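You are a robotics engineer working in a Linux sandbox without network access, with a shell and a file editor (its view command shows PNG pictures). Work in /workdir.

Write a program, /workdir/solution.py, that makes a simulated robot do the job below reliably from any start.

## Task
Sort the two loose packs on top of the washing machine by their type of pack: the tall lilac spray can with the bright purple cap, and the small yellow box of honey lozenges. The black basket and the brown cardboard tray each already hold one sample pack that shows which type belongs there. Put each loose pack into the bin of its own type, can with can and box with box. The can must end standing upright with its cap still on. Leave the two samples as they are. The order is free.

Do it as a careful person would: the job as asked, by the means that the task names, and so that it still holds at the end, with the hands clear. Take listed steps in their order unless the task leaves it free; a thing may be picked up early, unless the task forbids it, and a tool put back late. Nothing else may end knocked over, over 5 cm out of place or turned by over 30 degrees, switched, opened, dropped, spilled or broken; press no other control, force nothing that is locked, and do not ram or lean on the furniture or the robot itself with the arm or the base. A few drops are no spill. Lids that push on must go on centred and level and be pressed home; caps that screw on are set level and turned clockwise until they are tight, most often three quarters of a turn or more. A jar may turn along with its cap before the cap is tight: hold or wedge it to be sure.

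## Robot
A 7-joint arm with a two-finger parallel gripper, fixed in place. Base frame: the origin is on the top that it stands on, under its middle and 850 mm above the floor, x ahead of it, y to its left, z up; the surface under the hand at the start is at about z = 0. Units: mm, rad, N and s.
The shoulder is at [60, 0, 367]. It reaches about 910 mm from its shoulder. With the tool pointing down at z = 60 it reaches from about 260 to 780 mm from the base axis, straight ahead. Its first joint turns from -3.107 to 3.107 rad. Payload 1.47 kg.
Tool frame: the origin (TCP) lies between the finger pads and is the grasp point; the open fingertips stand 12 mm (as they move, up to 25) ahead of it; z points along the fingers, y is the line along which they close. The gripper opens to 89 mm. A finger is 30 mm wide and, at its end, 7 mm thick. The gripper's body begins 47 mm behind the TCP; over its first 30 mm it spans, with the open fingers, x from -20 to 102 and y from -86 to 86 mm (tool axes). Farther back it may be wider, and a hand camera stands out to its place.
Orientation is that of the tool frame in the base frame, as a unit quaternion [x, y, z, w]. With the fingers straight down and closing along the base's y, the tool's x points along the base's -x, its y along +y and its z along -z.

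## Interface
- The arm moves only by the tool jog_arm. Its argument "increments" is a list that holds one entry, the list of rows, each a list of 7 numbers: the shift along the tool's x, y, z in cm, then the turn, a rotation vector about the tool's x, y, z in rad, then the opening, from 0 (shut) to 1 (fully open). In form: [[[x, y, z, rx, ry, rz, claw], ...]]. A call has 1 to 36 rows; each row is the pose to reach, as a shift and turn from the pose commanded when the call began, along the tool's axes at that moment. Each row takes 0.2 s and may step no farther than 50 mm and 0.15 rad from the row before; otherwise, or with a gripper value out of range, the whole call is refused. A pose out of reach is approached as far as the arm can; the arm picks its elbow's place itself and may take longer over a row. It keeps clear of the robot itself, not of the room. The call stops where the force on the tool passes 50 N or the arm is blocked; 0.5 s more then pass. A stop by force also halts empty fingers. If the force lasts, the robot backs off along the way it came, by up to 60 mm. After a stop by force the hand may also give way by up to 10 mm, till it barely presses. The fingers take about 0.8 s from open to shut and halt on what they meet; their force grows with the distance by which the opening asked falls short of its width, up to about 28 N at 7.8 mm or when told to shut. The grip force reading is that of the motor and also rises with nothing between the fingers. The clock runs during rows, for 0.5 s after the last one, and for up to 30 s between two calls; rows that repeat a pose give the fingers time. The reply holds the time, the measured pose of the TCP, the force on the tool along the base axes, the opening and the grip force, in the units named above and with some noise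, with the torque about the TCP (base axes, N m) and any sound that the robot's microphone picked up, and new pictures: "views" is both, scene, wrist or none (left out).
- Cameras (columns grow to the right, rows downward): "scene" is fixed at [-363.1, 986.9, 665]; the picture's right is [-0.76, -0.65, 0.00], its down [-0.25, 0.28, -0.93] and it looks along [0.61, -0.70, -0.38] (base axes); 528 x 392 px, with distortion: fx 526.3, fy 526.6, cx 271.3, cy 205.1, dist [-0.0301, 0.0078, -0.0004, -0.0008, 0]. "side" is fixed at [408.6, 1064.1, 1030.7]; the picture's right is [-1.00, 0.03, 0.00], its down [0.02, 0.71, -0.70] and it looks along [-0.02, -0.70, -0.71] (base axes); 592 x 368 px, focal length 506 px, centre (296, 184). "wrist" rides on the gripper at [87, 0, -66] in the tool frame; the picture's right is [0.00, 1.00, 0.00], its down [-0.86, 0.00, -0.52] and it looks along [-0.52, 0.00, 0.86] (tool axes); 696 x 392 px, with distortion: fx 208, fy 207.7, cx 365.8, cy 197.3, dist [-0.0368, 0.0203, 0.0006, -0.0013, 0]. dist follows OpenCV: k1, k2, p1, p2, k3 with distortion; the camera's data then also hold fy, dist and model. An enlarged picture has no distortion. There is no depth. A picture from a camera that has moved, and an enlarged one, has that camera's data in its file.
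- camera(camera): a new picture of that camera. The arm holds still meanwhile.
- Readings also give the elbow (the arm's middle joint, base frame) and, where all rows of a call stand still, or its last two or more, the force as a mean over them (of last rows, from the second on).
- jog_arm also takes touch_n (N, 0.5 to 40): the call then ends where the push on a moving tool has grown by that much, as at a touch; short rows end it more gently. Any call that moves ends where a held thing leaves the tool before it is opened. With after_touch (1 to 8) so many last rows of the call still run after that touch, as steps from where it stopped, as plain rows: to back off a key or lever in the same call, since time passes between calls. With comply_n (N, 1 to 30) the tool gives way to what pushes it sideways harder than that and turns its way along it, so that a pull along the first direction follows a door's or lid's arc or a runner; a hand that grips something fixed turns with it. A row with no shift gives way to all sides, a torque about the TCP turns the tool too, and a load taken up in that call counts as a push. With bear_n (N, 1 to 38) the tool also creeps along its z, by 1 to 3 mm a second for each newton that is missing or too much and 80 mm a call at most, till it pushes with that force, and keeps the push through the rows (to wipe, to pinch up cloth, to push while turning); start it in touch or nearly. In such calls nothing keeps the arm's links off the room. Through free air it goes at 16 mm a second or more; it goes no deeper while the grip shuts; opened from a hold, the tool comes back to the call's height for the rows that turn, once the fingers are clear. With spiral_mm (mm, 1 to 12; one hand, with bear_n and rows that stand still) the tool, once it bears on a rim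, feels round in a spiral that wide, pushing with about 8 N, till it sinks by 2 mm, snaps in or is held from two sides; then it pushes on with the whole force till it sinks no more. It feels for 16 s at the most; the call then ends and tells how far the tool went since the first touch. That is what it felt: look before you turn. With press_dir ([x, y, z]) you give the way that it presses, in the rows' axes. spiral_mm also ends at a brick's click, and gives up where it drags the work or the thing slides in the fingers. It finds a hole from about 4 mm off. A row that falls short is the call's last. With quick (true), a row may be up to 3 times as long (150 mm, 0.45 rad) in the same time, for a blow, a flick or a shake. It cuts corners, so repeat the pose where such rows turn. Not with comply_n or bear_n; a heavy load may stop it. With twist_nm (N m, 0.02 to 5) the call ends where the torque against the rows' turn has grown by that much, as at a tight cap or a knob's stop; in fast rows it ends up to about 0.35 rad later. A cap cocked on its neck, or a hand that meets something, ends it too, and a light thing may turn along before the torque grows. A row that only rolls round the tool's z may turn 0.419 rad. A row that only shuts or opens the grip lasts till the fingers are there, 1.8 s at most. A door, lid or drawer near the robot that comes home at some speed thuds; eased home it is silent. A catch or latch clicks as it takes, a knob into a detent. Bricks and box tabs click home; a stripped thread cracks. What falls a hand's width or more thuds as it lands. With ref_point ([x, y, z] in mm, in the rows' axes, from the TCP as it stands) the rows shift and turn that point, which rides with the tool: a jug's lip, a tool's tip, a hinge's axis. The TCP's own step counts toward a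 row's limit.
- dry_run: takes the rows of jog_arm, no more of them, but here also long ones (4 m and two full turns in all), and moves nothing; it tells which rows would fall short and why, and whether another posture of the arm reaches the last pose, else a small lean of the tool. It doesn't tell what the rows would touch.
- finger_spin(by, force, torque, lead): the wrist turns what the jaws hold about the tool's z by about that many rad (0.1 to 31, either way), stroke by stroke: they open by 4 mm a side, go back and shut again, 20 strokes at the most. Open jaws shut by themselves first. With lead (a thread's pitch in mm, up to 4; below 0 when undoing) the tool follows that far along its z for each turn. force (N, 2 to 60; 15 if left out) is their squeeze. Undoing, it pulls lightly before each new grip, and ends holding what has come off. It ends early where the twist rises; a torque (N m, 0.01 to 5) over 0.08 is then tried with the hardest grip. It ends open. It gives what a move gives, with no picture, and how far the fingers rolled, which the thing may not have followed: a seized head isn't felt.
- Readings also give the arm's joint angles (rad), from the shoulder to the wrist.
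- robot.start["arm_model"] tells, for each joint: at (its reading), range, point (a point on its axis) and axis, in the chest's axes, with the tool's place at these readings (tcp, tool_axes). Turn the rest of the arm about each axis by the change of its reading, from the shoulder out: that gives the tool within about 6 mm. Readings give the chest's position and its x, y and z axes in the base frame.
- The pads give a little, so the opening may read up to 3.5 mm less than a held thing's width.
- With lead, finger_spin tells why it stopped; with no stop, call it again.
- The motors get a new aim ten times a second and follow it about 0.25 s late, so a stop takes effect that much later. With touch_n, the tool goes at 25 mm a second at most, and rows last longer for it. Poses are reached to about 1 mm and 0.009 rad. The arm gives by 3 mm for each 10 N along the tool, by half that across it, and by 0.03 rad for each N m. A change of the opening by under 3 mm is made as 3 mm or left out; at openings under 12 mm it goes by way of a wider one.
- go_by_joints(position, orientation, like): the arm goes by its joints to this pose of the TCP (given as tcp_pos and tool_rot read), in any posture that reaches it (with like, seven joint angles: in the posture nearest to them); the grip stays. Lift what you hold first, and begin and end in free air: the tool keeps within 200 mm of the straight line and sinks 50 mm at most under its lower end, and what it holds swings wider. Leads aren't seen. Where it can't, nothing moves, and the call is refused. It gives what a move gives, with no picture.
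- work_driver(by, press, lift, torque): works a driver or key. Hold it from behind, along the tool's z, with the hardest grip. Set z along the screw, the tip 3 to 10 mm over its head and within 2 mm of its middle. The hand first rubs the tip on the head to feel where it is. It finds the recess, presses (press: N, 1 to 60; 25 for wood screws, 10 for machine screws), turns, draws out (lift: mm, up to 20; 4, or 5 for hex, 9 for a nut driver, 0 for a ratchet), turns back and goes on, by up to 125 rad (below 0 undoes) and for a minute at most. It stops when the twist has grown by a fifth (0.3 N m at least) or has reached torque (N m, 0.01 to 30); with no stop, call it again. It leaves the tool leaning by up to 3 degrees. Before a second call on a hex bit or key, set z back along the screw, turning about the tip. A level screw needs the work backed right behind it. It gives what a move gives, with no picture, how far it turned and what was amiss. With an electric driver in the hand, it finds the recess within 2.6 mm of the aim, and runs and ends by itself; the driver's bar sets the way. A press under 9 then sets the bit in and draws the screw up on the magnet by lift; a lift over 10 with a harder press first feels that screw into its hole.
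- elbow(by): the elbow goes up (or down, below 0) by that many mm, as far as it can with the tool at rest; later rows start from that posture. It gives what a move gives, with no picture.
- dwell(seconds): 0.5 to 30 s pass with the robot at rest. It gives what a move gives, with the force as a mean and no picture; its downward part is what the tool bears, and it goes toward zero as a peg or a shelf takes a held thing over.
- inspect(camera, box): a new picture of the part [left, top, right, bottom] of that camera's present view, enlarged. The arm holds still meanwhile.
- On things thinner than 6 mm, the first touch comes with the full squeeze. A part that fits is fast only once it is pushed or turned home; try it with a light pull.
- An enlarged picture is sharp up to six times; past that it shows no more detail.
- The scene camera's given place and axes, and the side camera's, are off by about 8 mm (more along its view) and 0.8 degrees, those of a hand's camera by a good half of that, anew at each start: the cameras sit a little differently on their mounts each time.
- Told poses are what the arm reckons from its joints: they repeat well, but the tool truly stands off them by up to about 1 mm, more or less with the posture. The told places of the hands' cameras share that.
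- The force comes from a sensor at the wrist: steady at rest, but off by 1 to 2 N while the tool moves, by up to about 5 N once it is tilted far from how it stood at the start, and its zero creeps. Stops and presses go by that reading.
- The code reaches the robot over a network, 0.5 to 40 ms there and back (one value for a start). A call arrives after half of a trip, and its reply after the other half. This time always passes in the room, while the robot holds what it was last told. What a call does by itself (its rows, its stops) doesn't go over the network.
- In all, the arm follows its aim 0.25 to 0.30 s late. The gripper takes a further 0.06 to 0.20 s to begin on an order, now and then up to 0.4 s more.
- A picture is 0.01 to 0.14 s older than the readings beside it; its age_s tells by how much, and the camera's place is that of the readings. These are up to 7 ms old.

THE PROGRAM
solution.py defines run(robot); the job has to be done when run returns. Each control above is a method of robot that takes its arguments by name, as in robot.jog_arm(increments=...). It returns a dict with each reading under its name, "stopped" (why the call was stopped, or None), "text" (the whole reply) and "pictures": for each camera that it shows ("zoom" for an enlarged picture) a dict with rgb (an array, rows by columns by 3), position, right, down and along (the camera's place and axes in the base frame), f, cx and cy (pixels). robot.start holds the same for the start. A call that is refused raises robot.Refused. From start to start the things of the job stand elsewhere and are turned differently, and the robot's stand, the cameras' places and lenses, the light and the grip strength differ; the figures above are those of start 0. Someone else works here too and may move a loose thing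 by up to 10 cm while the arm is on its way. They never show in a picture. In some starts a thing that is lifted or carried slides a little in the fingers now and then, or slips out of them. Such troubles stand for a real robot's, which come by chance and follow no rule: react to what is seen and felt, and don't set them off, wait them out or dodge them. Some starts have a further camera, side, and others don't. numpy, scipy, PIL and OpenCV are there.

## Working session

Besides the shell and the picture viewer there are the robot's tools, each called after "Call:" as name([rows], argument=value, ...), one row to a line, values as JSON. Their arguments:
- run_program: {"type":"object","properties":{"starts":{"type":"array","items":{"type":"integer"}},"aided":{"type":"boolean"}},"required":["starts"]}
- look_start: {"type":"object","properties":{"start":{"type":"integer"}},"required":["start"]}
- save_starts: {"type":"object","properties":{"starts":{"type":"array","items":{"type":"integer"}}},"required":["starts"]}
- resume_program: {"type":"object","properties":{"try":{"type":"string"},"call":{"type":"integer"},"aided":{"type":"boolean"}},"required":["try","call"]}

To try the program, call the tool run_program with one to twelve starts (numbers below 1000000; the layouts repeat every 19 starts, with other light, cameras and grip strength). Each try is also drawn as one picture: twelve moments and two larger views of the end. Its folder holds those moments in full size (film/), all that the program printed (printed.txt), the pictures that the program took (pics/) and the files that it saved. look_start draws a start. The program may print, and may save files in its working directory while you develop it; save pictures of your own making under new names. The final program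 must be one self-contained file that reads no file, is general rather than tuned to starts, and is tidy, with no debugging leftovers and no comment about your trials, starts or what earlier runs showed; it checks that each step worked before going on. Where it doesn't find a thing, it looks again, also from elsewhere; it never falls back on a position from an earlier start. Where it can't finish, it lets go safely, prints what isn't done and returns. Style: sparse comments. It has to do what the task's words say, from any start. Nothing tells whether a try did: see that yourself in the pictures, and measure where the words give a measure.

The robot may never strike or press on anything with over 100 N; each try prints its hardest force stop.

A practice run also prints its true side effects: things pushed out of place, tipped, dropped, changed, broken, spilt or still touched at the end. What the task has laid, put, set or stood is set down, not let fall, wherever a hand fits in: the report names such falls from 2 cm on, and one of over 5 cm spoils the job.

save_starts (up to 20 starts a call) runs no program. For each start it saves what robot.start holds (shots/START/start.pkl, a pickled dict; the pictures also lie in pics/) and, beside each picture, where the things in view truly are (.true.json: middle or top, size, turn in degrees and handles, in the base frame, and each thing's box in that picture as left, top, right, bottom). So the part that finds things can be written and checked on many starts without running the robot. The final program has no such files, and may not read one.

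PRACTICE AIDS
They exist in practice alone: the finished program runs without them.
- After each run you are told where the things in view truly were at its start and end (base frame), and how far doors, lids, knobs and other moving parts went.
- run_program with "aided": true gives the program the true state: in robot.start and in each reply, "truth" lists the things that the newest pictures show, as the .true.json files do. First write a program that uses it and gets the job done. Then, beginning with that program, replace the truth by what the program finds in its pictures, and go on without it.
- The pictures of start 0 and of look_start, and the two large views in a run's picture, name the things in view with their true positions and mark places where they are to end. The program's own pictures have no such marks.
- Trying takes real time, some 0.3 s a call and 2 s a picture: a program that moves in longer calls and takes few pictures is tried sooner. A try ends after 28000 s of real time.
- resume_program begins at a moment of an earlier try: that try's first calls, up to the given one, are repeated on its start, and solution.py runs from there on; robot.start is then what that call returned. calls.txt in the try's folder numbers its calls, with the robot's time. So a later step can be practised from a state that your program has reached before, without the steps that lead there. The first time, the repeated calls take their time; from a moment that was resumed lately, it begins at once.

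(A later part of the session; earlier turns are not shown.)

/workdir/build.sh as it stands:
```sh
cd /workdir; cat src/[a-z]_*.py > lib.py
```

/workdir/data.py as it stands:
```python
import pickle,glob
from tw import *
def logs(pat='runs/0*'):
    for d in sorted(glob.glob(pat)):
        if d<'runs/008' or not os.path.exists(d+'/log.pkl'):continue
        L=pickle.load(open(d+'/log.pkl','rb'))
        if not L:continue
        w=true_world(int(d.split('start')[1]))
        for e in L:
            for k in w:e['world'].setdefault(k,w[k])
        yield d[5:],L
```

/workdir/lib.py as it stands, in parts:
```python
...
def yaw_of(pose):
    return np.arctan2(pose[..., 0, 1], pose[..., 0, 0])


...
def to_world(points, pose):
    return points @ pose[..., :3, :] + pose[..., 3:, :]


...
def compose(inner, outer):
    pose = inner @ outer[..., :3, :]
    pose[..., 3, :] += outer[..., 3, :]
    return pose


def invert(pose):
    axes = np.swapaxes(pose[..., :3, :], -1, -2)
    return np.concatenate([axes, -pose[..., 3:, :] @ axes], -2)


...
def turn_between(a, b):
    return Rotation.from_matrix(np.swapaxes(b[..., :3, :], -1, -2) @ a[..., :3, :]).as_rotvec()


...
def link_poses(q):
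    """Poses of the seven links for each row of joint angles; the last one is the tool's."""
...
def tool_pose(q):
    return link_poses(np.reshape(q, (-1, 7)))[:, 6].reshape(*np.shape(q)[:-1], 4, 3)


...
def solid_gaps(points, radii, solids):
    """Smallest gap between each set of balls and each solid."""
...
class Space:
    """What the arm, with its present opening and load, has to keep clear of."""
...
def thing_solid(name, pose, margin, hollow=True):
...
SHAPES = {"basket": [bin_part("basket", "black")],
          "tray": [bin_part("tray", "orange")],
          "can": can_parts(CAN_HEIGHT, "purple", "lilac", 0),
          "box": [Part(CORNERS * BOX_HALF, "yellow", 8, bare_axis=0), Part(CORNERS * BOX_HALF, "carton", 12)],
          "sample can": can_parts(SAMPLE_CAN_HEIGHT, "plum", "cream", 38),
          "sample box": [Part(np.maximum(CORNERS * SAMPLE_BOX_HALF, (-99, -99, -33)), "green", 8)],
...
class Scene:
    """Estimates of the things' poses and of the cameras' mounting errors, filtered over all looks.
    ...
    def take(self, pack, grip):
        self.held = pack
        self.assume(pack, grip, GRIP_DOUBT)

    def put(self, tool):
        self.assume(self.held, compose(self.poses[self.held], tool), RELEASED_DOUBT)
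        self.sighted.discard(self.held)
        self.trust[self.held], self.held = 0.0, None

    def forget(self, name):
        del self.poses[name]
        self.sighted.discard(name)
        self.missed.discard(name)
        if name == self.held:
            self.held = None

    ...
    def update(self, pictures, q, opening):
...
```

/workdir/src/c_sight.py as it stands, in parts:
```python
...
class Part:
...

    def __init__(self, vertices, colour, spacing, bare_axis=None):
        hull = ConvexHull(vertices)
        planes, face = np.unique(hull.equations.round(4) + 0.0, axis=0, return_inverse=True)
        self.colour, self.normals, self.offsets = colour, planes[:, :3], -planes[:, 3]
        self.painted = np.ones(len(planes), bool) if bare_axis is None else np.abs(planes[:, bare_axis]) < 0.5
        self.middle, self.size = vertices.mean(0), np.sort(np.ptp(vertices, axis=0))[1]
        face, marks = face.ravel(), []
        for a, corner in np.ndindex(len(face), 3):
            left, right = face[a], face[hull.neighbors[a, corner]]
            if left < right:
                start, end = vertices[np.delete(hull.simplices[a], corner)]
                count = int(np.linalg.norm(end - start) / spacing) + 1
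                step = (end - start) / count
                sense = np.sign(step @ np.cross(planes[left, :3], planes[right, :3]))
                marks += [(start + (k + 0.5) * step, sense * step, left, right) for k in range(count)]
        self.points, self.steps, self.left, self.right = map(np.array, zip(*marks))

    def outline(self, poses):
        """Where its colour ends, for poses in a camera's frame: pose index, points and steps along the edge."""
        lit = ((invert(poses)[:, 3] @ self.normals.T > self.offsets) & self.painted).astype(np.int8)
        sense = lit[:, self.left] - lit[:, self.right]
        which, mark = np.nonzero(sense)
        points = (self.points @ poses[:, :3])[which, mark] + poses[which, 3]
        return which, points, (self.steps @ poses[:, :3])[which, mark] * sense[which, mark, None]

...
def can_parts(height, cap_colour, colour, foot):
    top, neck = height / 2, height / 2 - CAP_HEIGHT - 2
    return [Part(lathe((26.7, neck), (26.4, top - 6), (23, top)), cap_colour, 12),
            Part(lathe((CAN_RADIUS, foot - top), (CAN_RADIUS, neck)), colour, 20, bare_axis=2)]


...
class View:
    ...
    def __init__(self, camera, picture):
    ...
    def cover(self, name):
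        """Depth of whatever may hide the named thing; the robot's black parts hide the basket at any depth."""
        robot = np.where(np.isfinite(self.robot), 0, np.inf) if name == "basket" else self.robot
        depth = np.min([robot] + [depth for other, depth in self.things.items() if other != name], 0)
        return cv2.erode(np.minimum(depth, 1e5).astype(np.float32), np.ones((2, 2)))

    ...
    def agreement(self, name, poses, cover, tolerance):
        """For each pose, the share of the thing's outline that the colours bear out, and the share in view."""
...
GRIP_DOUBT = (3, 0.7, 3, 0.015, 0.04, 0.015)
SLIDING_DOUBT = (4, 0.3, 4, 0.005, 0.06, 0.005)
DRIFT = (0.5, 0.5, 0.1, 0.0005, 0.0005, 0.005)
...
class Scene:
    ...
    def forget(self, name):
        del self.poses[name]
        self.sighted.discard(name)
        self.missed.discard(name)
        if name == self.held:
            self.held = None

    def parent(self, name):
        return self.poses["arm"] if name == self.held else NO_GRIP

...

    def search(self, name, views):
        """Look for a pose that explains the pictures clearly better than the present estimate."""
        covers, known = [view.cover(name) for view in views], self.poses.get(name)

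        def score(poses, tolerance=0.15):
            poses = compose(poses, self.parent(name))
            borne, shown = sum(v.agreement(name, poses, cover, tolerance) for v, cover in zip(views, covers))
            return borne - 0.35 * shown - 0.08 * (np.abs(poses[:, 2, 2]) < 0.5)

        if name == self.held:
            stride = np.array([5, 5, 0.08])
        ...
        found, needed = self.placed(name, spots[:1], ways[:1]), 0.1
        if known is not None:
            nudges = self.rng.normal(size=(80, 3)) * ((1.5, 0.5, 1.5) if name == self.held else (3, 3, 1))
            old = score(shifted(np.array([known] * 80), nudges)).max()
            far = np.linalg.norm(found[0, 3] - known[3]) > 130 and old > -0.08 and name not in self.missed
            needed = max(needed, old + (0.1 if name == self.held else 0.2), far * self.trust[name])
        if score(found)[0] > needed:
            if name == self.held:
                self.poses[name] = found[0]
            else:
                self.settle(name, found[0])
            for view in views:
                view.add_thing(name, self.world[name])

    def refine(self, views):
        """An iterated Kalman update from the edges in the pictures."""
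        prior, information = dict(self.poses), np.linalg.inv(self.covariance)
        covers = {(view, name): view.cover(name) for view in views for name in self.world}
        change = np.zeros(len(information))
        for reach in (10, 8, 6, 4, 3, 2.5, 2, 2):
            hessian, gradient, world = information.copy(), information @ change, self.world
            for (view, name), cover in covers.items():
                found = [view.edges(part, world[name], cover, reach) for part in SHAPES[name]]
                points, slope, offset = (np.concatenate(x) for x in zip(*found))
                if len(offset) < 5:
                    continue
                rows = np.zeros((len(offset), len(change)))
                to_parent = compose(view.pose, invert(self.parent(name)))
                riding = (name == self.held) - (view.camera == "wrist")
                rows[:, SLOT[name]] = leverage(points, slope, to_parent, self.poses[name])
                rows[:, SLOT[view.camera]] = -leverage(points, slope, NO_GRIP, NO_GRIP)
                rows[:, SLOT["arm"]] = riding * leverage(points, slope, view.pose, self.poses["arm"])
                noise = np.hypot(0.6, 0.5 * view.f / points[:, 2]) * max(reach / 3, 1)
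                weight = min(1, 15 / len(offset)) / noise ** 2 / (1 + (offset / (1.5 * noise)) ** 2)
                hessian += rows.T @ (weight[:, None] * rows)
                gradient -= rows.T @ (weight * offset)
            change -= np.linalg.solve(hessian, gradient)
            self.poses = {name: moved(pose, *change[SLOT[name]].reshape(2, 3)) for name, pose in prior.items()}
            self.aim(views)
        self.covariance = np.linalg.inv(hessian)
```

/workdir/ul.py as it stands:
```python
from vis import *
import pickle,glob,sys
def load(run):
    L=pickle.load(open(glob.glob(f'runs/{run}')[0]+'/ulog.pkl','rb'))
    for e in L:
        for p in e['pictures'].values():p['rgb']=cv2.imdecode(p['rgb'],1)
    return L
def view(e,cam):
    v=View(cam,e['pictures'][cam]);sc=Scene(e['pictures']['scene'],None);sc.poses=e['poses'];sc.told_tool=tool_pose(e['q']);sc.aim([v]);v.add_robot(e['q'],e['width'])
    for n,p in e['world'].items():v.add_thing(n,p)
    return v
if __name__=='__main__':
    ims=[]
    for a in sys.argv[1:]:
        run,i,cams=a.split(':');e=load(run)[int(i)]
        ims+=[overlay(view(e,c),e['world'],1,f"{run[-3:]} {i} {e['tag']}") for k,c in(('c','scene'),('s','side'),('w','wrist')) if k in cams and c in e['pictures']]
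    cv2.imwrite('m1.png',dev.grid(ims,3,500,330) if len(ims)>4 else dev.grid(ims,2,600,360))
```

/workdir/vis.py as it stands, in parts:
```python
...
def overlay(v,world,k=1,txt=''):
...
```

```bash
cd /workdir && cat runs/013_start46/trace.txt | cut -c1-220
```

```text
look 0 run tcp [308. -87. 220.] w 88.8 missed unsighted can 
look 1 survey tcp [ 113. -192.  427.] w 88.8 tray21 missed unsighted can 
look 2 survey tcp [  50. -334.  400.] w 88.8 missed unsighted 
plan box basket 8s cost 4275 (294 2258)
  jog t 51.7 [  50.5 -334.7  400.2] aim [  50.2 -334.4  399.9] w 49.9 0.1 f [-0.3, 0.2, 0.0] 
look 3 travel tcp [ 106. -247.  360.] w 49.9 missed unsighted 
look 4 travel tcp [ 167. -231.  272.] w 49.9 missed unsighted 
look 5 travel tcp [ 159. -271.  155.] w 49.9 missed unsighted 
look 6 pick tcp [ 159. -263.  105.] w 49.9 missed unsighted 
look 7 pick tcp [ 157. -257.   61.] w 49.9 missed unsighted 
  jog t 93.2 [ 157.5 -257.2   61.1] aim [ 157.4 -257.    60.5] w 23.5 7.7 f [-0.2, -0.1, -0.3] 
look 8 pick tcp [ 157. -257.  106.] w 23.5 missed unsighted grip [-0.1 -0.2 25.1] [ 0.14 -0.   -0.99]
look 9 travel tcp [ 254. -321.  224.] w 23.5 box12 missed unsighted grip [-2.1 -0.  36.6] [ 0.1  -0.   -0.99]
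look 10 travel tcp [ 344. -288.  210.] w 23.5 missed unsighted grip [-2.3  0.6 35.3] [ 0.1  0.  -1. ]
look 11 place tcp [ 347. -285.   95.] w 23.5 missed unsighted grip [-2.6  0.4 36.3] [ 0.1  -0.   -0.99]
  jog t 123.0 [ 347.5 -287.3   76.1] aim [ 346.8 -286.6   74.1] w 23.5 8.0 f [-0.4, -0.1, -0.8] stopped in row 12: the force on the tool changed by as much 
  jog t 124.1 [ 347.5 -287.3   76.1] aim [ 347.5 -287.3   76.1] w 35.3 0.1 f [-0.5, -0.1, -0.4] 
look 12 place tcp [ 348. -288.  168.] w 35.3 missed unsighted 
plan can tray 7s cost 1193 (360 200)
  jog t 138.1 [ 348.2 -287.3  167.9] aim [ 348.  -287.6  168. ] w 88.8 0.1 f [-0.1, -0.2, -0.3] 
look 13 travel tcp [ 250. -262.  184.] w 88.8 missed unsighted 
look 14 travel tcp [ 126. -273.  199.] w 88.8 missed unsighted 
look 15 pick tcp [  97. -235.  182.] w 88.8 missed unsighted 
look 16 pick tcp [  70. -204.  168.] w 88.8 missed unsighted 
  jog t 160.4 [  70.5 -203.6  167.7] aim [  70.1 -203.7  167.7] w 53.5 22.0 f [0.6, 0.2, 0.5] 
look 17 pick tcp [  70. -203.  213.] w 53.5 missed unsighted grip [-40.6   0.6  18.2] [ 0.94 -0.   -0.33]
look 18 travel tcp [ 227. -131.  249.] w 53.5 missed unsighted grip [-40.8   0.3  20.2] [ 0.94 -0.   -0.33]
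look 19 travel tcp [327. -57. 225.] w 53.5 can8 missed unsighted grip [-39.   -0.2  28.4] [ 0.91  0.   -0.42]
look 20 place tcp [327. -63. 197.] w 53.5 can9 missed unsighted grip [-35.3  -0.2  36.7] [ 0.87 -0.   -0.5 ]
  jog t 189.0 [327.8 -67.5 175.3] aim [326.9 -67.5 163.8] w 53.5 27.8 f [-0.4, 0.1, -3.4] stopped in row 3: the force on the tool changed by as much a
look 21 touch_down tcp [328. -68. 175.] w 53.5 can17 missed unsighted grip [-41.   -0.1  20.5] [ 0.94 -0.01 -0.34]
!! the can leans in the fingers ['place', 'touch_down']
look 22 recover tcp [328. -68. 175.] w 53.5 missed unsighted grip [-41.   -0.1  20. ] [ 0.94 -0.01 -0.34]
plan can tray 4s cost 386 (0 191)
look 23 travel tcp [327. -94. 227.] w 53.3 can12 missed unsighted grip [-37.8  -0.7  31.8] [ 0.89 -0.   -0.46]
!! the pack has slid in the fingers ['place', 'travel', 'check_unchanged']
look 24 recover tcp [327. -94. 227.] w 53.3 can6 missed unsighted grip [-40.3  -0.9  26.1] [ 0.92 -0.   -0.4 ]
plan can tray 4s cost 235 (0 193)
look 25 travel tcp [327. -65. 230.] w 53.3 can7 missed unsighted grip [-37.9  -0.8  32.6] [ 0.89 -0.   -0.46]
look 26 place tcp [327. -69. 197.] w 53.3 can7 missed unsighted grip [-40.4  -0.7  26.2] [ 0.92 -0.   -0.39]
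  jog t 230.8 [326.6 -65.7 175.9] aim [327.  -65.7 174.1] w 53.3 27.1 f [-0.3, -0.5, -3.3] stopped in row 12: the force on the tool changed by as much 
look 27 touch_down tcp [327. -66. 176.] w 53.3 can23 missed unsighted grip [-30.9  -0.8  47.1] [ 0.81 -0.01 -0.58]
!! the can leans in the fingers ['place', 'touch_down']
look 28 recover tcp [327. -66. 176.] w 53.3 missed unsighted grip [-32.7  -0.6  44.1] [ 0.83 -0.01 -0.56]
plan can tray 4s cost 368 (0 195)
look 29 travel tcp [ 327. -120.  234.] w 53.3 basket19 can13 box25 sample box11 missed unsighted sample box box basket grip [-41.5   0.2  34.1] [ 0.89 -0.01 -0.46]
!! the pack has slid in the fingers ['place', 'travel', 'check_unchanged']
look 30 recover tcp [ 327. -120.  234.] w 53.3 missed unsighted sample box box basket grip [-42.6   0.3  31.3] [ 0.9  -0.01 -0.43]
plan can tray 4s cost 235 (0 187)
look 31 travel tcp [ 328. -104.  234.] w 53.3 missed unsighted sample box box basket grip [-44.7  -0.3  27.7] [ 0.92 -0.01 -0.39]
look 32 place tcp [ 327. -102.  201.] w 53.3 missed unsighted sample box box basket grip [-44.5  -0.6  28.3] [ 0.92 -0.   -0.39]
  jog t 273.6 [ 327.2 -102.4  179.8] aim [ 327.  -102.6  167.3] w 53.3 26.7 f [0.1, -0.2, -3.5] stopped in row 3: the force on the tool changed by as much a
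look 33 touch_down tcp [ 327. -102.  180.] w 53.3 can25 missed unsighted sample box box basket grip [-32.7  -0.5  50.3] [ 0.8  -0.01 -0.6 ]
!! the can leans in the fingers ['place', 'touch_down']
look 34 recover tcp [ 327. -102.  180.] w 53.3 missed unsighted sample box box basket grip [-32.8  -0.4  50.5] [ 0.8  -0.01 -0.6 ]
plan can tray 4s cost 358 (0 181)
look 35 travel tcp [ 326. -123.  239.] w 53.3 can13 missed unsighted sample box box basket grip [-38.9  -0.1  39.3] [ 0.86 -0.01 -0.51]
!! the pack has slid in the fingers ['place', 'travel', 'check_unchanged']
look 36 recover tcp [ 326. -123.  239.] w 53.3 missed unsighted sample box box basket grip [-39.7  -0.3  36.3] [ 0.87 -0.01 -0.48]
plan can tray 4s cost 230 (0 179)
look 37 travel tcp [ 326. -105.  235.] w 53.3 can6 missed unsighted sample box box basket grip [-44.3  -0.5  33. ] [ 0.91 -0.   -0.42]
look 38 place tcp [ 326. -103.  203.] w 53.3 missed unsighted sample box box basket grip [-47.2  -0.6  29.2] [ 0.94 -0.   -0.34]
  jog t 315.8 [ 326.6 -104.   182.6] aim [ 326.3 -103.7  181.6] w 53.3 27.0 f [-0.3, 0.0, -0.7] stopped in row 12: the force on the tool changed by as much 
look 39 touch_down tcp [ 327. -104.  183.] w 53.3 can19 missed unsighted sample box box basket grip [-39.1  -0.8  46.5] [ 0.85 -0.   -0.53]
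!! the can leans in the fingers ['place', 'touch_down']
look 40 recover tcp [ 327. -104.  183.] w 53.3 missed unsighted sample box box basket grip [-39.3  -0.9  46.6] [ 0.85 -0.   -0.52]
plan can tray 4s cost 346 (0 177)
look 41 travel tcp [ 328. -105.  241.] w 53.3 can24 missed unsighted sample box box basket grip [-50.4  -1.6  25.7] [ 0.97  0.   -0.26]
!! the pack has slid in the fingers ['place', 'travel', 'check_unchanged']
look 42 recover tcp [ 328. -105.  241.] w 53.3 missed unsighted sample box box basket grip [-50.3  -1.8  25.8] [ 0.97  0.   -0.26]
plan can tray 4s cost 256 (0 175)
look 43 travel tcp [ 325. -105.  237.] w 53.3 missed unsighted sample box box basket grip [-50.8  -1.4  26.3] [ 0.97  0.   -0.26]
look 44 place tcp [ 326. -107.  205.] w 53.3 missed unsighted sample box box basket grip [-50.   -1.5  27.1] [ 0.96  0.   -0.26]
  jog t 358.6 [ 325.6 -105.1  183.7] aim [ 325.6 -105.8  170.5] w 53.3 27.2 f [0.0, -0.6, -3.3] stopped in row 2: the force on the tool changed by as much a
look 45 touch_down tcp [ 326. -105.  184.] w 53.3 missed unsighted sample box box basket grip [-50.6  -1.4  26.3] [ 0.97 -0.   -0.26]
  jog t 362.7 [ 326.  -105.5  183.6] aim [ 325.6 -105.1  183.7] w 81.6 0.3 f [-0.6, 0.2, 0.4] 
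look 46 place tcp [ 311. -193.  209.] w 81.6 can20 box36 missed unsighted sample box box basket 
look 47 survey tcp [ 216. -429.  233.] w 81.6 box36 missed unsighted 
look 48 survey tcp [ 328. -300.  265.] w 81.6 missed unsighted 
```

```bash
cd /workdir && export OMP_NUM_THREADS=1 OPENBLAS_NUM_THREADS=1 && python ul.py 013_start46:18:csw 013_start46:20:csw 013_start46:21:csw 013_start46:27:csw; cat vis.py | head -60
```

```text
from lib import *
import dev
COL={'can':(0,255,0),'box':(255,0,0),'sample can':(0,255,255),'sample box':(255,0,255),'tray':(255,255,0),'basket':(0,200,255),'taps':(0,255,0)}
def overlay(v,world,k=1,txt=''):
    im=cv2.resize((v.rgb[...,::-1]*255).clip(0,255).astype(np.uint8),None,fx=k,fy=k,interpolation=cv2.INTER_CUBIC)
    for n,p in world.items():
        for part in SHAPES[n]:
            e=v.outline(part,p[None],v.cover(n))
            for px,o,s in zip(e.pixels,e.outward,e.visible):
                if np.abs(px).max()<2000 and s:
                    a=(px+.5)*k-.5;t=np.array([-o[1],o[0]])*2
                    cv2.line(im,tuple(np.rint((a-t)*16).astype(int)),tuple(np.rint((a+t)*16).astype(int)),COL[n],1,cv2.LINE_AA,4)
    cv2.putText(im,txt,(5,20),0,.7,(0,0,255),2)
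    return im
def errors(W,T):
    o={}
    for n in SHAPES:
        if n not in W:o[n]=None;continue
        d=W[n][3]-T[n][3];a=np.degrees(wrap(np.arctan2(*W[n][0,1::-1])-np.arctan2(*T[n][0,1::-1]),2*np.pi if n=='taps' else np.pi))
        o[n]=(np.hypot(*d[:2]),d[2],np.degrees(np.arccos(min(1,W[n][2,2]))) if n.endswith('can') else a)
    return o
def fmt(o): return ' '.join('%s:%s'%(n[:1]+n[-2:],'   --      ' if e is None else '%4.0f%3.0f%4.0f'%e) for n,e in o.items())
```

View /workdir/m1.png

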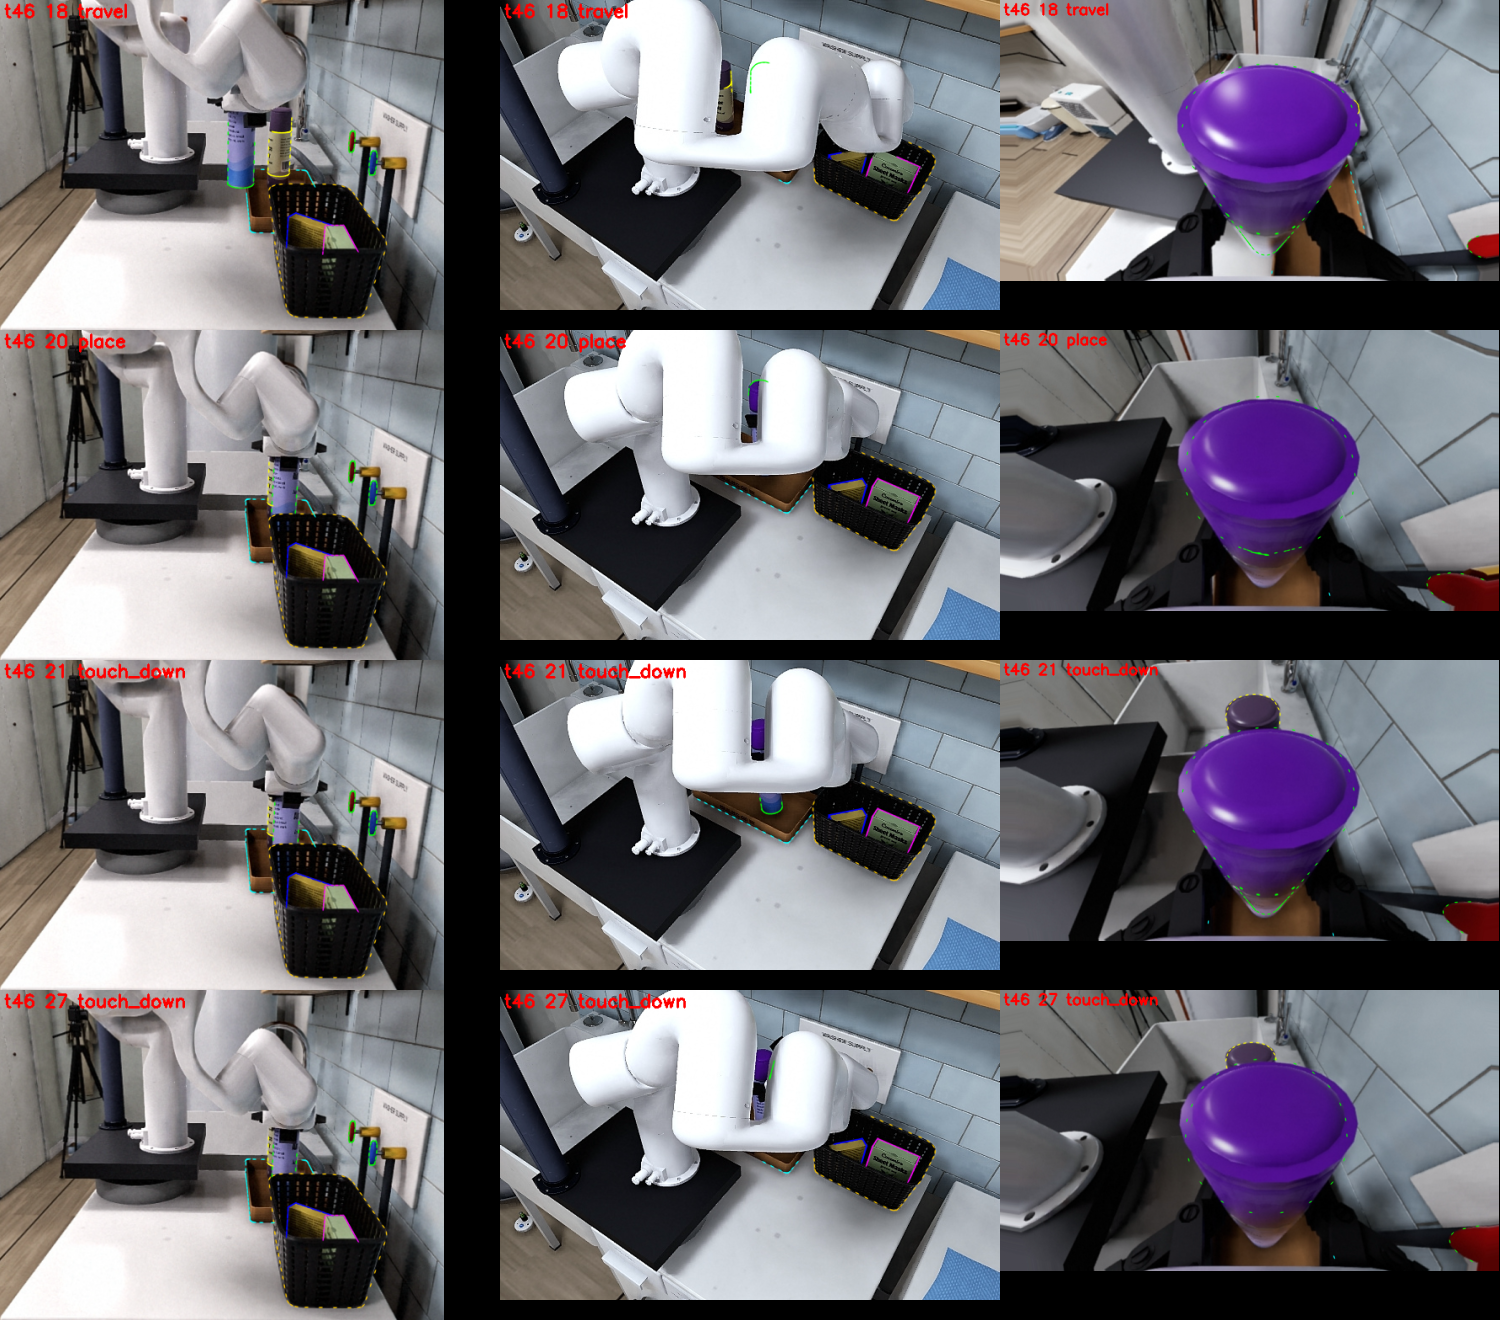

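```bash
cd /workdir && export OMP_NUM_THREADS=1 OPENBLAS_NUM_THREADS=1 && cat > d2.py <<'E'
from ul import *
L=load(sys.argv[1]);ims=[]
for i in map(int,sys.argv[3:]):
    e=dict(L[i]);g=L[int(sys.argv[2])]['before'][e['held']]
    e['world']={e['held']:compose(g,e['poses']['arm'])}
    v=view(e,'wrist');o=overlay(v,e['world'],1,str(i))
    m=np.dstack([v.masks['lilac'],0*v.masks['lilac'],v.masks['purple']]) if e['held']=='can' else np.dstack([v.masks['brown'],v.masks['yellow'],v.masks['yellow']])
    ims.append(np.hstack([o[:,150:600],(m*255).astype(np.uint8)[:,150:600]]))
cv2.imwrite('m1.png',np.vstack(ims))
E
python d2.py 013_start46 17 17 21 45
```

```text
(no output)
```

View /workdir/m1.png

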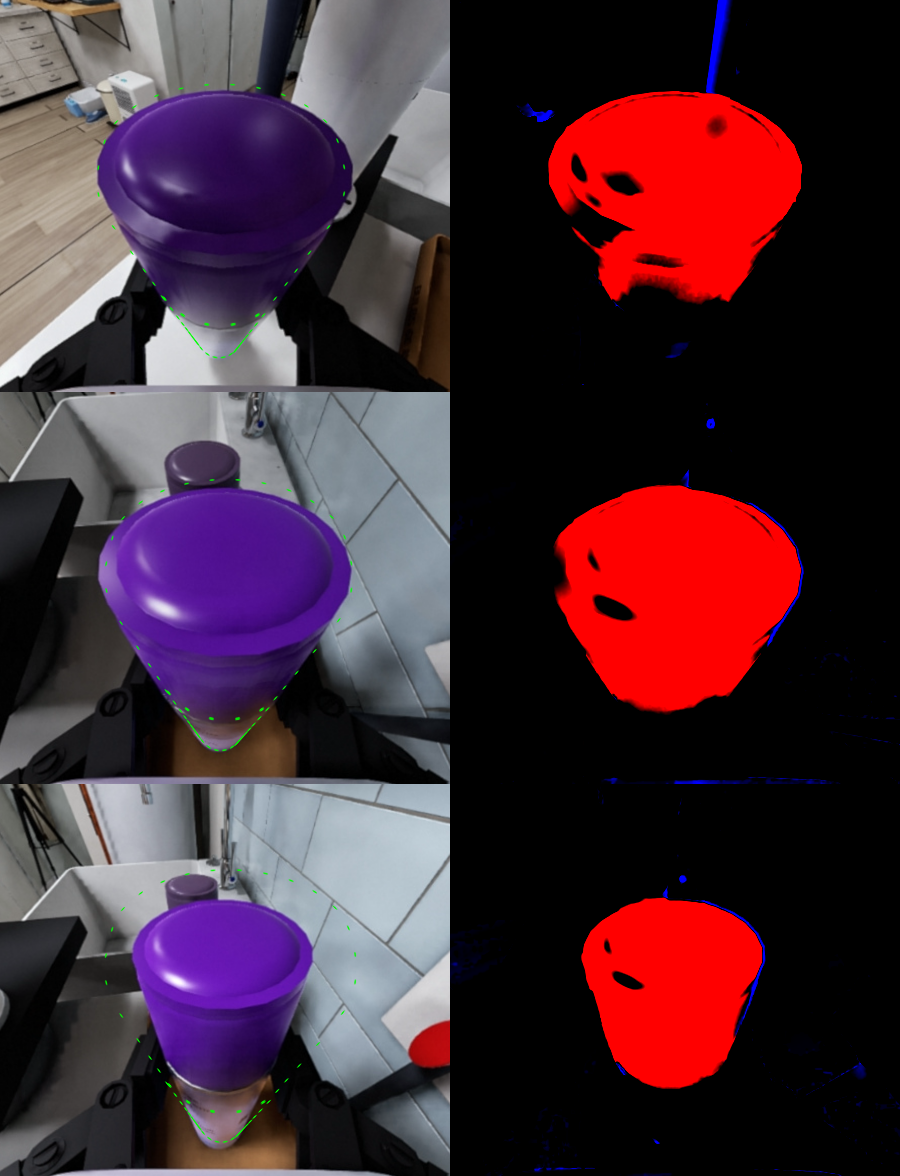

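```bash
cd /workdir && export OMP_NUM_THREADS=1 OPENBLAS_NUM_THREADS=1 && awk '{print}' runs/013_start46/calls.txt | sed -n 140,160p | cut -c1-200; python ul.py 013_start46:28:csw 013_start46:29:csw; ls runs/013_start46 runs/013_start46/film
```

```text
140 207.0 s camera
141 207.0 s camera
142 207.0 s camera
143 209.6 s camera
144 209.7 s camera
145 209.7 s camera
146 217.4 s jog_arm
147 217.4 s camera
148 217.4 s camera
149 217.5 s camera
150 221.7 s jog_arm
151 223.5 s jog_arm
152 223.5 s camera
153 223.5 s camera
154 223.6 s camera
155 227.7 s jog_arm
156 230.8 s jog_arm
157 230.8 s camera
158 230.9 s camera
159 230.9 s camera
160 233.5 s camera
runs/013_start46:
calls.txt
film
film.png
pics
printed.txt
solution.py
trace.txt
ulog.pkl

runs/013_start46/film:
00_0s.png
01_39s.png
02_83s.png
03_116s.png
04_156s.png
05_207s.png
06_249s.png
07_274s.png
08_294s.png
09_334s.png
10_359s.png
11_381s.png
```

View /workdir/m1.png

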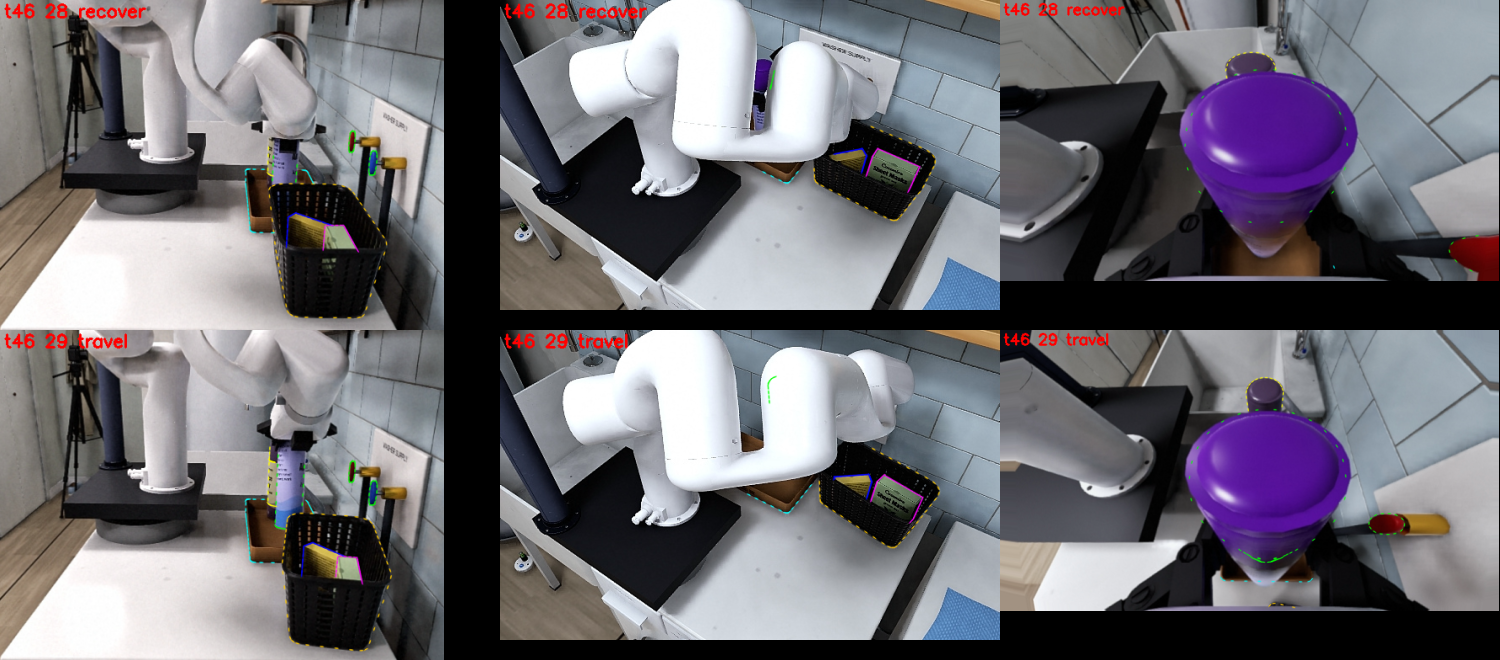

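```bash
cd /workdir && export OMP_NUM_THREADS=1 OPENBLAS_NUM_THREADS=1 && sed -n 160,172p runs/013_start46/calls.txt; python - <<'E'
from ul import *
np.set_printoptions(suppress=True,precision=2,linewidth=170)
L=load('013_start46')
for i in (27,28,29,30):
    e=L[i];print(i,e['q'],e['world']['basket'][3],np.degrees(yaw_of(e['world']['basket'])), e['world']['box'][3],e['world']['sample box'][3])
    s=Space([thing_solid('basket',L[28]['world']['basket'],0)],53)
    links=link_poses(e['q'][None])
    print([float(solid_gaps(to_world(b[:,:3],links[:,j]),b[:,3],s.solids).min().round()) for j,b in enumerate(s.balls)])
E
```

```text
160 233.5 s camera
161 233.6 s camera
162 233.6 s camera
163 238.4 s jog_arm
164 242.0 s jog_arm
165 248.6 s jog_arm
166 249.4 s go_by_joints
167 249.4 s camera
168 249.5 s camera
169 249.5 s camera
170 252.1 s camera
171 252.1 s camera
172 252.1 s camera
27 [ 0.99 -0.91 -1.94  2.5   0.02  1.11 -2.19] [ 347.22 -339.63   -0.91] 89.5255545896303 [ 347.59 -285.77   38.45] [ 372.71 -388.85   48.22]
[352.0, 409.0, 445.0, 309.0, 132.0, 99.0, 46.0]
28 [ 0.99 -0.91 -1.94  2.5   0.02  1.11 -2.19] [ 347.2  -339.61   -0.9 ] 89.51724882628088 [ 347.56 -285.74   38.45] [ 372.71 -388.86   48.21]
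[352.0, 409.0, 445.0, 309.0, 132.0, 99.0, 46.0]
29 [ 0.88 -0.93 -1.68  2.35 -0.14  1.34 -2.  ] [ 365.89 -341.95   -0.26] -99.61351894165931 [ 372.56 -287.37   38.69] [ 382.51 -393.8    48.97]
[352.0, 410.0, 454.0, 360.0, 208.0, 194.0, 109.0]
30 [ 0.88 -0.93 -1.68  2.35 -0.14  1.34 -2.  ] [ 365.87 -341.91   -0.31] -99.62867773237343 [ 372.54 -287.3    38.63] [ 382.36 -393.79   49.1 ]
[352.0, 410.0, 454.0, 360.0, 208.0, 194.0, 109.0]
```

View /workdir/runs/013_start46/film.png

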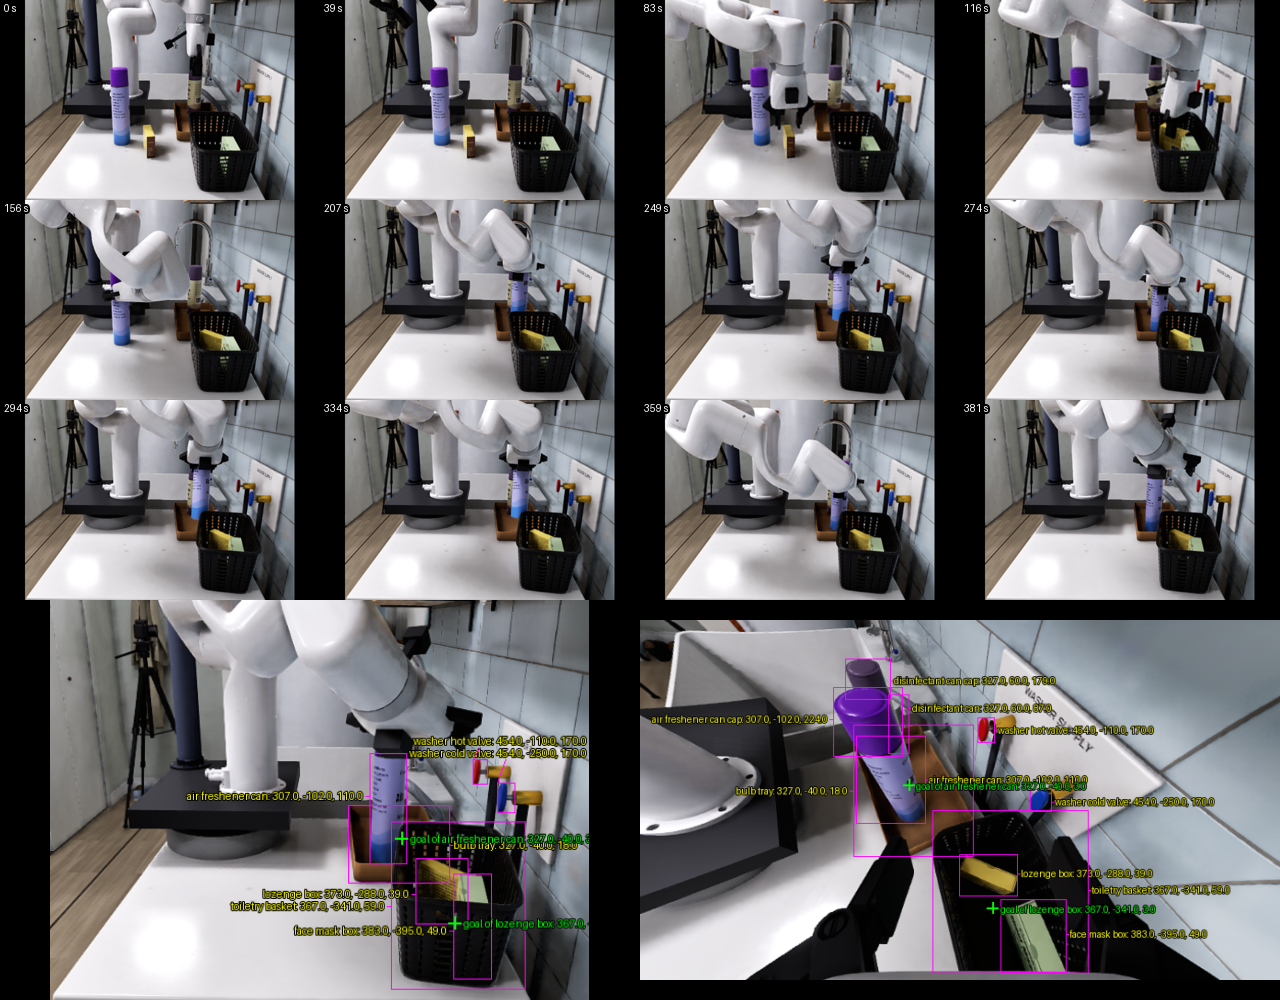

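```bash
cd /workdir && export OMP_NUM_THREADS=1 OPENBLAS_NUM_THREADS=1 && cat sq.py; ls runs | tr '\n' ' '; cat > rp.py <<'E'
# replay the logged looks of an unaided run through the present Scene
from ul import *
import os,time
np.set_printoptions(suppress=True,precision=2,linewidth=190)
def replay(run,upto=999,noside=False):
    L=load(run);sc=Scene(L[0]['pictures']['scene'],np.random.default_rng(0));out=[]
    for i,e in enumerate(L[:upto]):
        if e['held'] and not sc.held:sc.take(e['held'],e['before'][e['held']])
        if sc.held and not e['held']:
            if sc.held in e['before']:sc.put(tool_pose(L[i-1]['q']) if 0 else compose(invert(L[i-1]['poses'][sc.held]),e['before'][sc.held]))
            else:sc.forget(sc.held)
        before=dict(sc.poses)
        V=sc.update({k:v for k,v in e['pictures'].items() if not(noside and k=='side')},e['q'],e['width'])
        ch=['%s%.0f'%(n,np.linalg.norm(sc.poses[n][3]-before[n][3])) if n in before else '+'+n for n in SHAPES if n in sc.poses and i and (n not in before or np.linalg.norm(sc.poses[n][3]-before[n][3])>5)]
        g=''
        if sc.held:
            p=sc.poses[sc.held];g='%s %s rot %.2f | was %s'%(sc.held,p[3].round(1),np.linalg.norm(turn_between(g0,p)) if L[i-1]['held'] else np.linalg.norm(turn_between(g0:=e['before'][sc.held],p)),e['poses'][sc.held][3].round(0))
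        if ch or sc.missed or (g and not os.environ.get('Q')):print(i,e['tag'],*ch,*(['MISSED',*sc.missed] if sc.missed else []),g,flush=True)
        out.append((V,sc.world))
    return sc,out
if __name__=='__main__':
    for r in sys.argv[1:]:
        for d in sorted(glob.glob('runs/'+r)):
            if os.path.exists(d+'/ulog.pkl'):print('==',d);replay(d[5:],noside=bool(os.environ.get('NOSIDE')))
E
```

```text
from vis import *
from data import logs
import sys,time,os
show=[int(x) for x in sys.argv[2:]];ims=[];ALL={}
for d,L in logs('runs/'+sys.argv[1]):
    sc=Scene(L[0]['pictures']['scene'],np.random.default_rng(0));print(d);prev=None
    for i,e in enumerate(L):
        if e['held'] and not sc.held: sc.take(*e['held'])
        if sc.held and not e['held']: sc.put(shifted(tool_pose(prev['q']),-20*UP))
        P={k:v for k,v in e['pictures'].items() if k!='side' or os.environ.get('SIDE')}
        t=time.time();V=sc.update(P,e['q'],e['width']);prev=e;E=errors(sc.world,e['world'])
        for n,x in E.items():
            if x is not None and i:ALL.setdefault(n+(' held' if n==sc.held else ''),[]).append(np.abs(x))
        if os.environ.get('V') or i in(1,len(L)-1):print('%2d %-8s'%(i,e['tag'][:8]),fmt(E),[t.get('tilt') for t in e['truth'] if t['name']=='air freshener can'][:1] if sc.held=='can' else '',*sc.missed,'|',*(set(SHAPES)-sc.sighted))
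        if i in show:ims+=[overlay(v,sc.world,1,'%d %s'%(i,e['tag'])) for v in V if v.camera in os.environ.get('CAM','wrist')]
    print('  cam',sc.poses['wrist'][3].round(1),np.degrees(turn_between(NO_GRIP,sc.poses['wrist'])).round(2))
for n,x in ALL.items():print('%-11s'%n,*[np.percentile(x,p,axis=0).round(1) for p in(50,90,100)])
if ims:cv2.imwrite('m1.png',dev.grid(ims,2))
003_start1 004_start1 005_start1 006_start1 007_start1 008_start1 009_start0 009_start10 009_start11 009_start13 009_start16 009_start8 010_start0 010_start11 010_start13 010_start16 010_start18 010_start22 010_start26 010_start28 011_start0 011_start1 012_start41 012_start42 012_start43 012_start44 012_start45 012_start46 012_start47 012_start48 013_start45 013_start46 013_start48 
```

```bash
cd /workdir && export OMP_NUM_THREADS=1 OPENBLAS_NUM_THREADS=1 && cp -r src src.bak1 && python - <<'E'
import re
p='src/c_sight.py';s=open(p).read()
s=s.replace("def __init__(self, vertices, colour, spacing, bare_axis=None):","def __init__(self, vertices, colour, spacing, bare_axis=None, glossy=False):")
s=s.replace("""        self.points, self.steps, self.left, self.right = map(np.array, zip(*marks))
""","""        self.points, self.steps, self.left, self.right = map(np.array, zip(*marks))
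        self.glossy_rim = glossy & ((self.normals[self.left] * self.normals[self.right]).sum(1) < 0.2)
""")
s=s.replace("""        lit = ((invert(poses)[:, 3] @ self.normals.T > self.offsets) & self.painted).astype(np.int8)
        sense = lit[:, self.left] - lit[:, self.right]
""","""        eye = invert(poses)[:, 3]
        facing = (eye @ self.normals.T - self.offsets) / np.linalg.norm(eye - self.middle, axis=1, keepdims=True)
        lit = ((facing > 0) & self.painted).astype(np.int8)
        sense = lit[:, self.left] - lit[:, self.right]
        # A grazed glossy face mirrors the room, so its colour ends short of the rim.
        sense *= ~self.glossy_rim | (np.maximum(facing[:, self.left], facing[:, self.right]) > 0.5)
""")
s=s.replace("(23, top)), cap_colour, 12),","(23, top)), cap_colour, 12, glossy=True),")
s=s.replace("SLIDING_DOUBT = (4, 0.3, 4, 0.005, 0.06, 0.005)","SLIDING_DOUBT = (3, 0.3, 3, 0.003, 0.012, 0.003)")
s=s.replace("""            poses = compose(poses, self.parent(name))
            borne, shown = sum(v.agreement(name, poses, cover, tolerance) for v, cover in zip(views, covers))
            return borne - 0.35 * shown - 0.08 * (np.abs(poses[:, 2, 2]) < 0.5)
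""","""            odd = 0.6 * np.linalg.norm(turn_between(known, poses), axis=1) if held else 0.08 * (poses[:, 2, 2] < 0.5)
            poses = compose(poses, self.parent(name))
            borne, shown = sum(v.agreement(name, poses, cover, tolerance) for v, cover in zip(views, covers))
            return borne - 0.35 * shown - odd
""")
a=s.index("    def search(self");b=s.index("    def refine(")
t=s[a:b].replace("name == self.held","held").replace("covers, known = [view.cover(name) for view in views], self.poses.get(name)","covers, known, held = [view.cover(name) for view in views], self.poses.get(name), name == self.held")
t=t.replace("                self.poses[name] = found[0]\n","                self.take(name, found[0])\n")
t=t.replace("0.08 * (poses[:, 2, 2] < 0.5)","0.08 * (abs(poses[:, 2, 2]) < 0.5)")
s=s[:a]+t+s[b:]
open(p,'w').write(s)
E
bash build.sh; (python rp.py 013_start46 > p1.txt &  python rp.py 013_start45 > p2.txt; wait); cat p1.txt p2.txt
```

```text
== runs/013_start46
8 pick box [-0.2 -0.2 25.3] rot 0.01 | was [-0. -0. 25.]
9 travel box11 box [-2.  -0.1 36.6] rot 0.04 | was [-2. -0. 37.]
10 travel box [-2.2  0.6 35.4] rot 0.04 | was [-2.  1. 35.]
11 place box [-2.6  0.3 36.5] rot 0.04 | was [-3.  0. 36.]
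17 pick can [-40.7   0.6  18.4] rot 0.00 | was [-41.   1.  18.]
18 travel can [-41.1   0.3  19.7] rot 0.00 | was [-41.   0.  20.]
19 travel can [-42.1  -0.1  19.1] rot 0.00 | was [-39.  -0.  28.]
20 place can [-42.5  -0.4  17.6] rot 0.01 | was [-35.  -0.  37.]
21 touch_down can [-41.2  -0.3  19.5] rot 0.01 | was [-41.  -0.  20.]
22 recover can [-41.2  -0.2  19.7] rot 0.01 | was [-41.  -0.  20.]
23 travel can [-43.   -0.5  18.7] rot 0.00 | was [-38.  -1.  32.]
24 recover can [-43.2  -0.6  16.9] rot 0.02 | was [-40.  -1.  26.]
25 travel can [-43.5  -0.6  16.9] rot 0.02 | was [-38.  -1.  33.]
26 place can [-43.2  -0.6  17.1] rot 0.02 | was [-40.  -1.  26.]
27 touch_down can [-43.5  -0.5  16. ] rot 0.03 | was [-31.  -1.  47.]
28 recover can [-43.7  -0.4  15.5] rot 0.04 | was [-33.  -1.  44.]
29 travel basket19 can5 box25 sample box11 can [-46.2  -0.6  20.3] rot 0.00 | was [-42.   0.  34.]
30 recover can [-46.1  -0.8  21.2] rot 0.01 | was [-43.   0.  31.]
31 travel can [-46.4  -1.1  21.3] rot 0.01 | was [-45.  -0.  28.]
32 place can [-46.   -0.9  22.4] rot 0.02 | was [-44.  -1.  28.]
33 touch_down can [-46.1  -0.8  21.3] rot 0.01 | was [-33.  -0.  50.]
34 recover can [-46.1  -0.7  21. ] rot 0.01 | was [-33.  -0.  50.]
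35 travel can [-45.8  -0.8  20.8] rot 0.01 | was [-39.  -0.  39.]
36 recover can [-45.6  -1.   20.5] rot 0.01 | was [-40.  -0.  36.]
37 travel can [-47.2  -0.9  22.8] rot 0.01 | was [-44.  -0.  33.]
38 place can [-48.   -0.9  26.1] rot 0.01 | was [-47.  -1.  29.]
39 touch_down can [-48.   -0.9  26.5] rot 0.01 | was [-39.  -1.  47.]
40 recover can [-48.2  -1.   26.4] rot 0.02 | was [-39.  -1.  47.]
41 travel can [-50.4  -1.8  26.1] rot 0.07 | was [-50.  -2.  26.]
42 recover can [-50.3  -1.8  26. ] rot 0.07 | was [-50.  -2.  26.]
43 travel can [-50.8  -1.3  26.5] rot 0.07 | was [-51.  -1.  26.]
44 place can [-50.1  -1.4  27.2] rot 0.07 | was [-50.  -1.  27.]
45 touch_down can [-50.7  -1.3  26.4] rot 0.07 | was [-51.  -1.  26.]
46 place can20 box37 
47 survey box37 
== runs/013_start45
1 survey +sample can +taps 
6 pick box [-2.5 -0.2 30.9] rot 0.01 | was [-2. -0. 31.]
7 travel box [-4.6  0.7 30.6] rot 0.01 | was [-4.  1. 31.]
8 travel box [-4.1  0.9 32.6] rot 0.01 | was [-4.  1. 33.]
9 place box [-6.2  1.2 34.1] rot 0.01 | was [-25.   1.  31.]
10 recover box [-7.4  1.3 34.4] rot 0.00 | was [-21.   1.  29.]
11 travel box6 box [-3.6  0.4 38.4] rot 0.01 | was [-5. -0. 44.]
12 recover box [-5.1 -0.4 41.9] rot 0.01 | was [-6. -1. 47.]
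13 travel box6 box [-8.2 -0.3 46.4] rot 0.02 | was [-8. -0. 47.]
14 travel box5 box [-9.9  1.1 51. ] rot 0.02 | was [-10.   1.  51.]
15 recover box [-9.3  1.5 50.8] rot 0.02 | was [-9.  2. 51.]
16 travel box [-9.2  1.8 51.8] rot 0.01 | was [-9.  2. 51.]
17 travel box [-8.9  1.9 51.1] rot 0.02 | was [-9.  2. 51.]
18 place box [-9.9  1.4 50.7] rot 0.02 | was [-10.   1.  50.]
23 pick box [-1.4  1.4 24. ] rot 0.01 | was [-1.  1. 24.]
24 recover +box 
29 pick can [-39.6   1.1  26.1] rot 0.00 | was [-40.   1.  26.]
30 travel can [-39.8   0.7  25.1] rot 0.01 | was [-40.   1.  25.]
31 travel can [-43.4   0.7  26.2] rot 0.00 | was [-43.   1.  26.]
32 place can [-42.7   0.8  26.6] rot 0.00 | was [-43.   1.  27.]
33 touch_down can [-42.4   0.7  26.2] rot 0.00 | was [-42.   1.  26.]bash:  4404 Killed                     python rp.py 013_start45 > p2.txt
```

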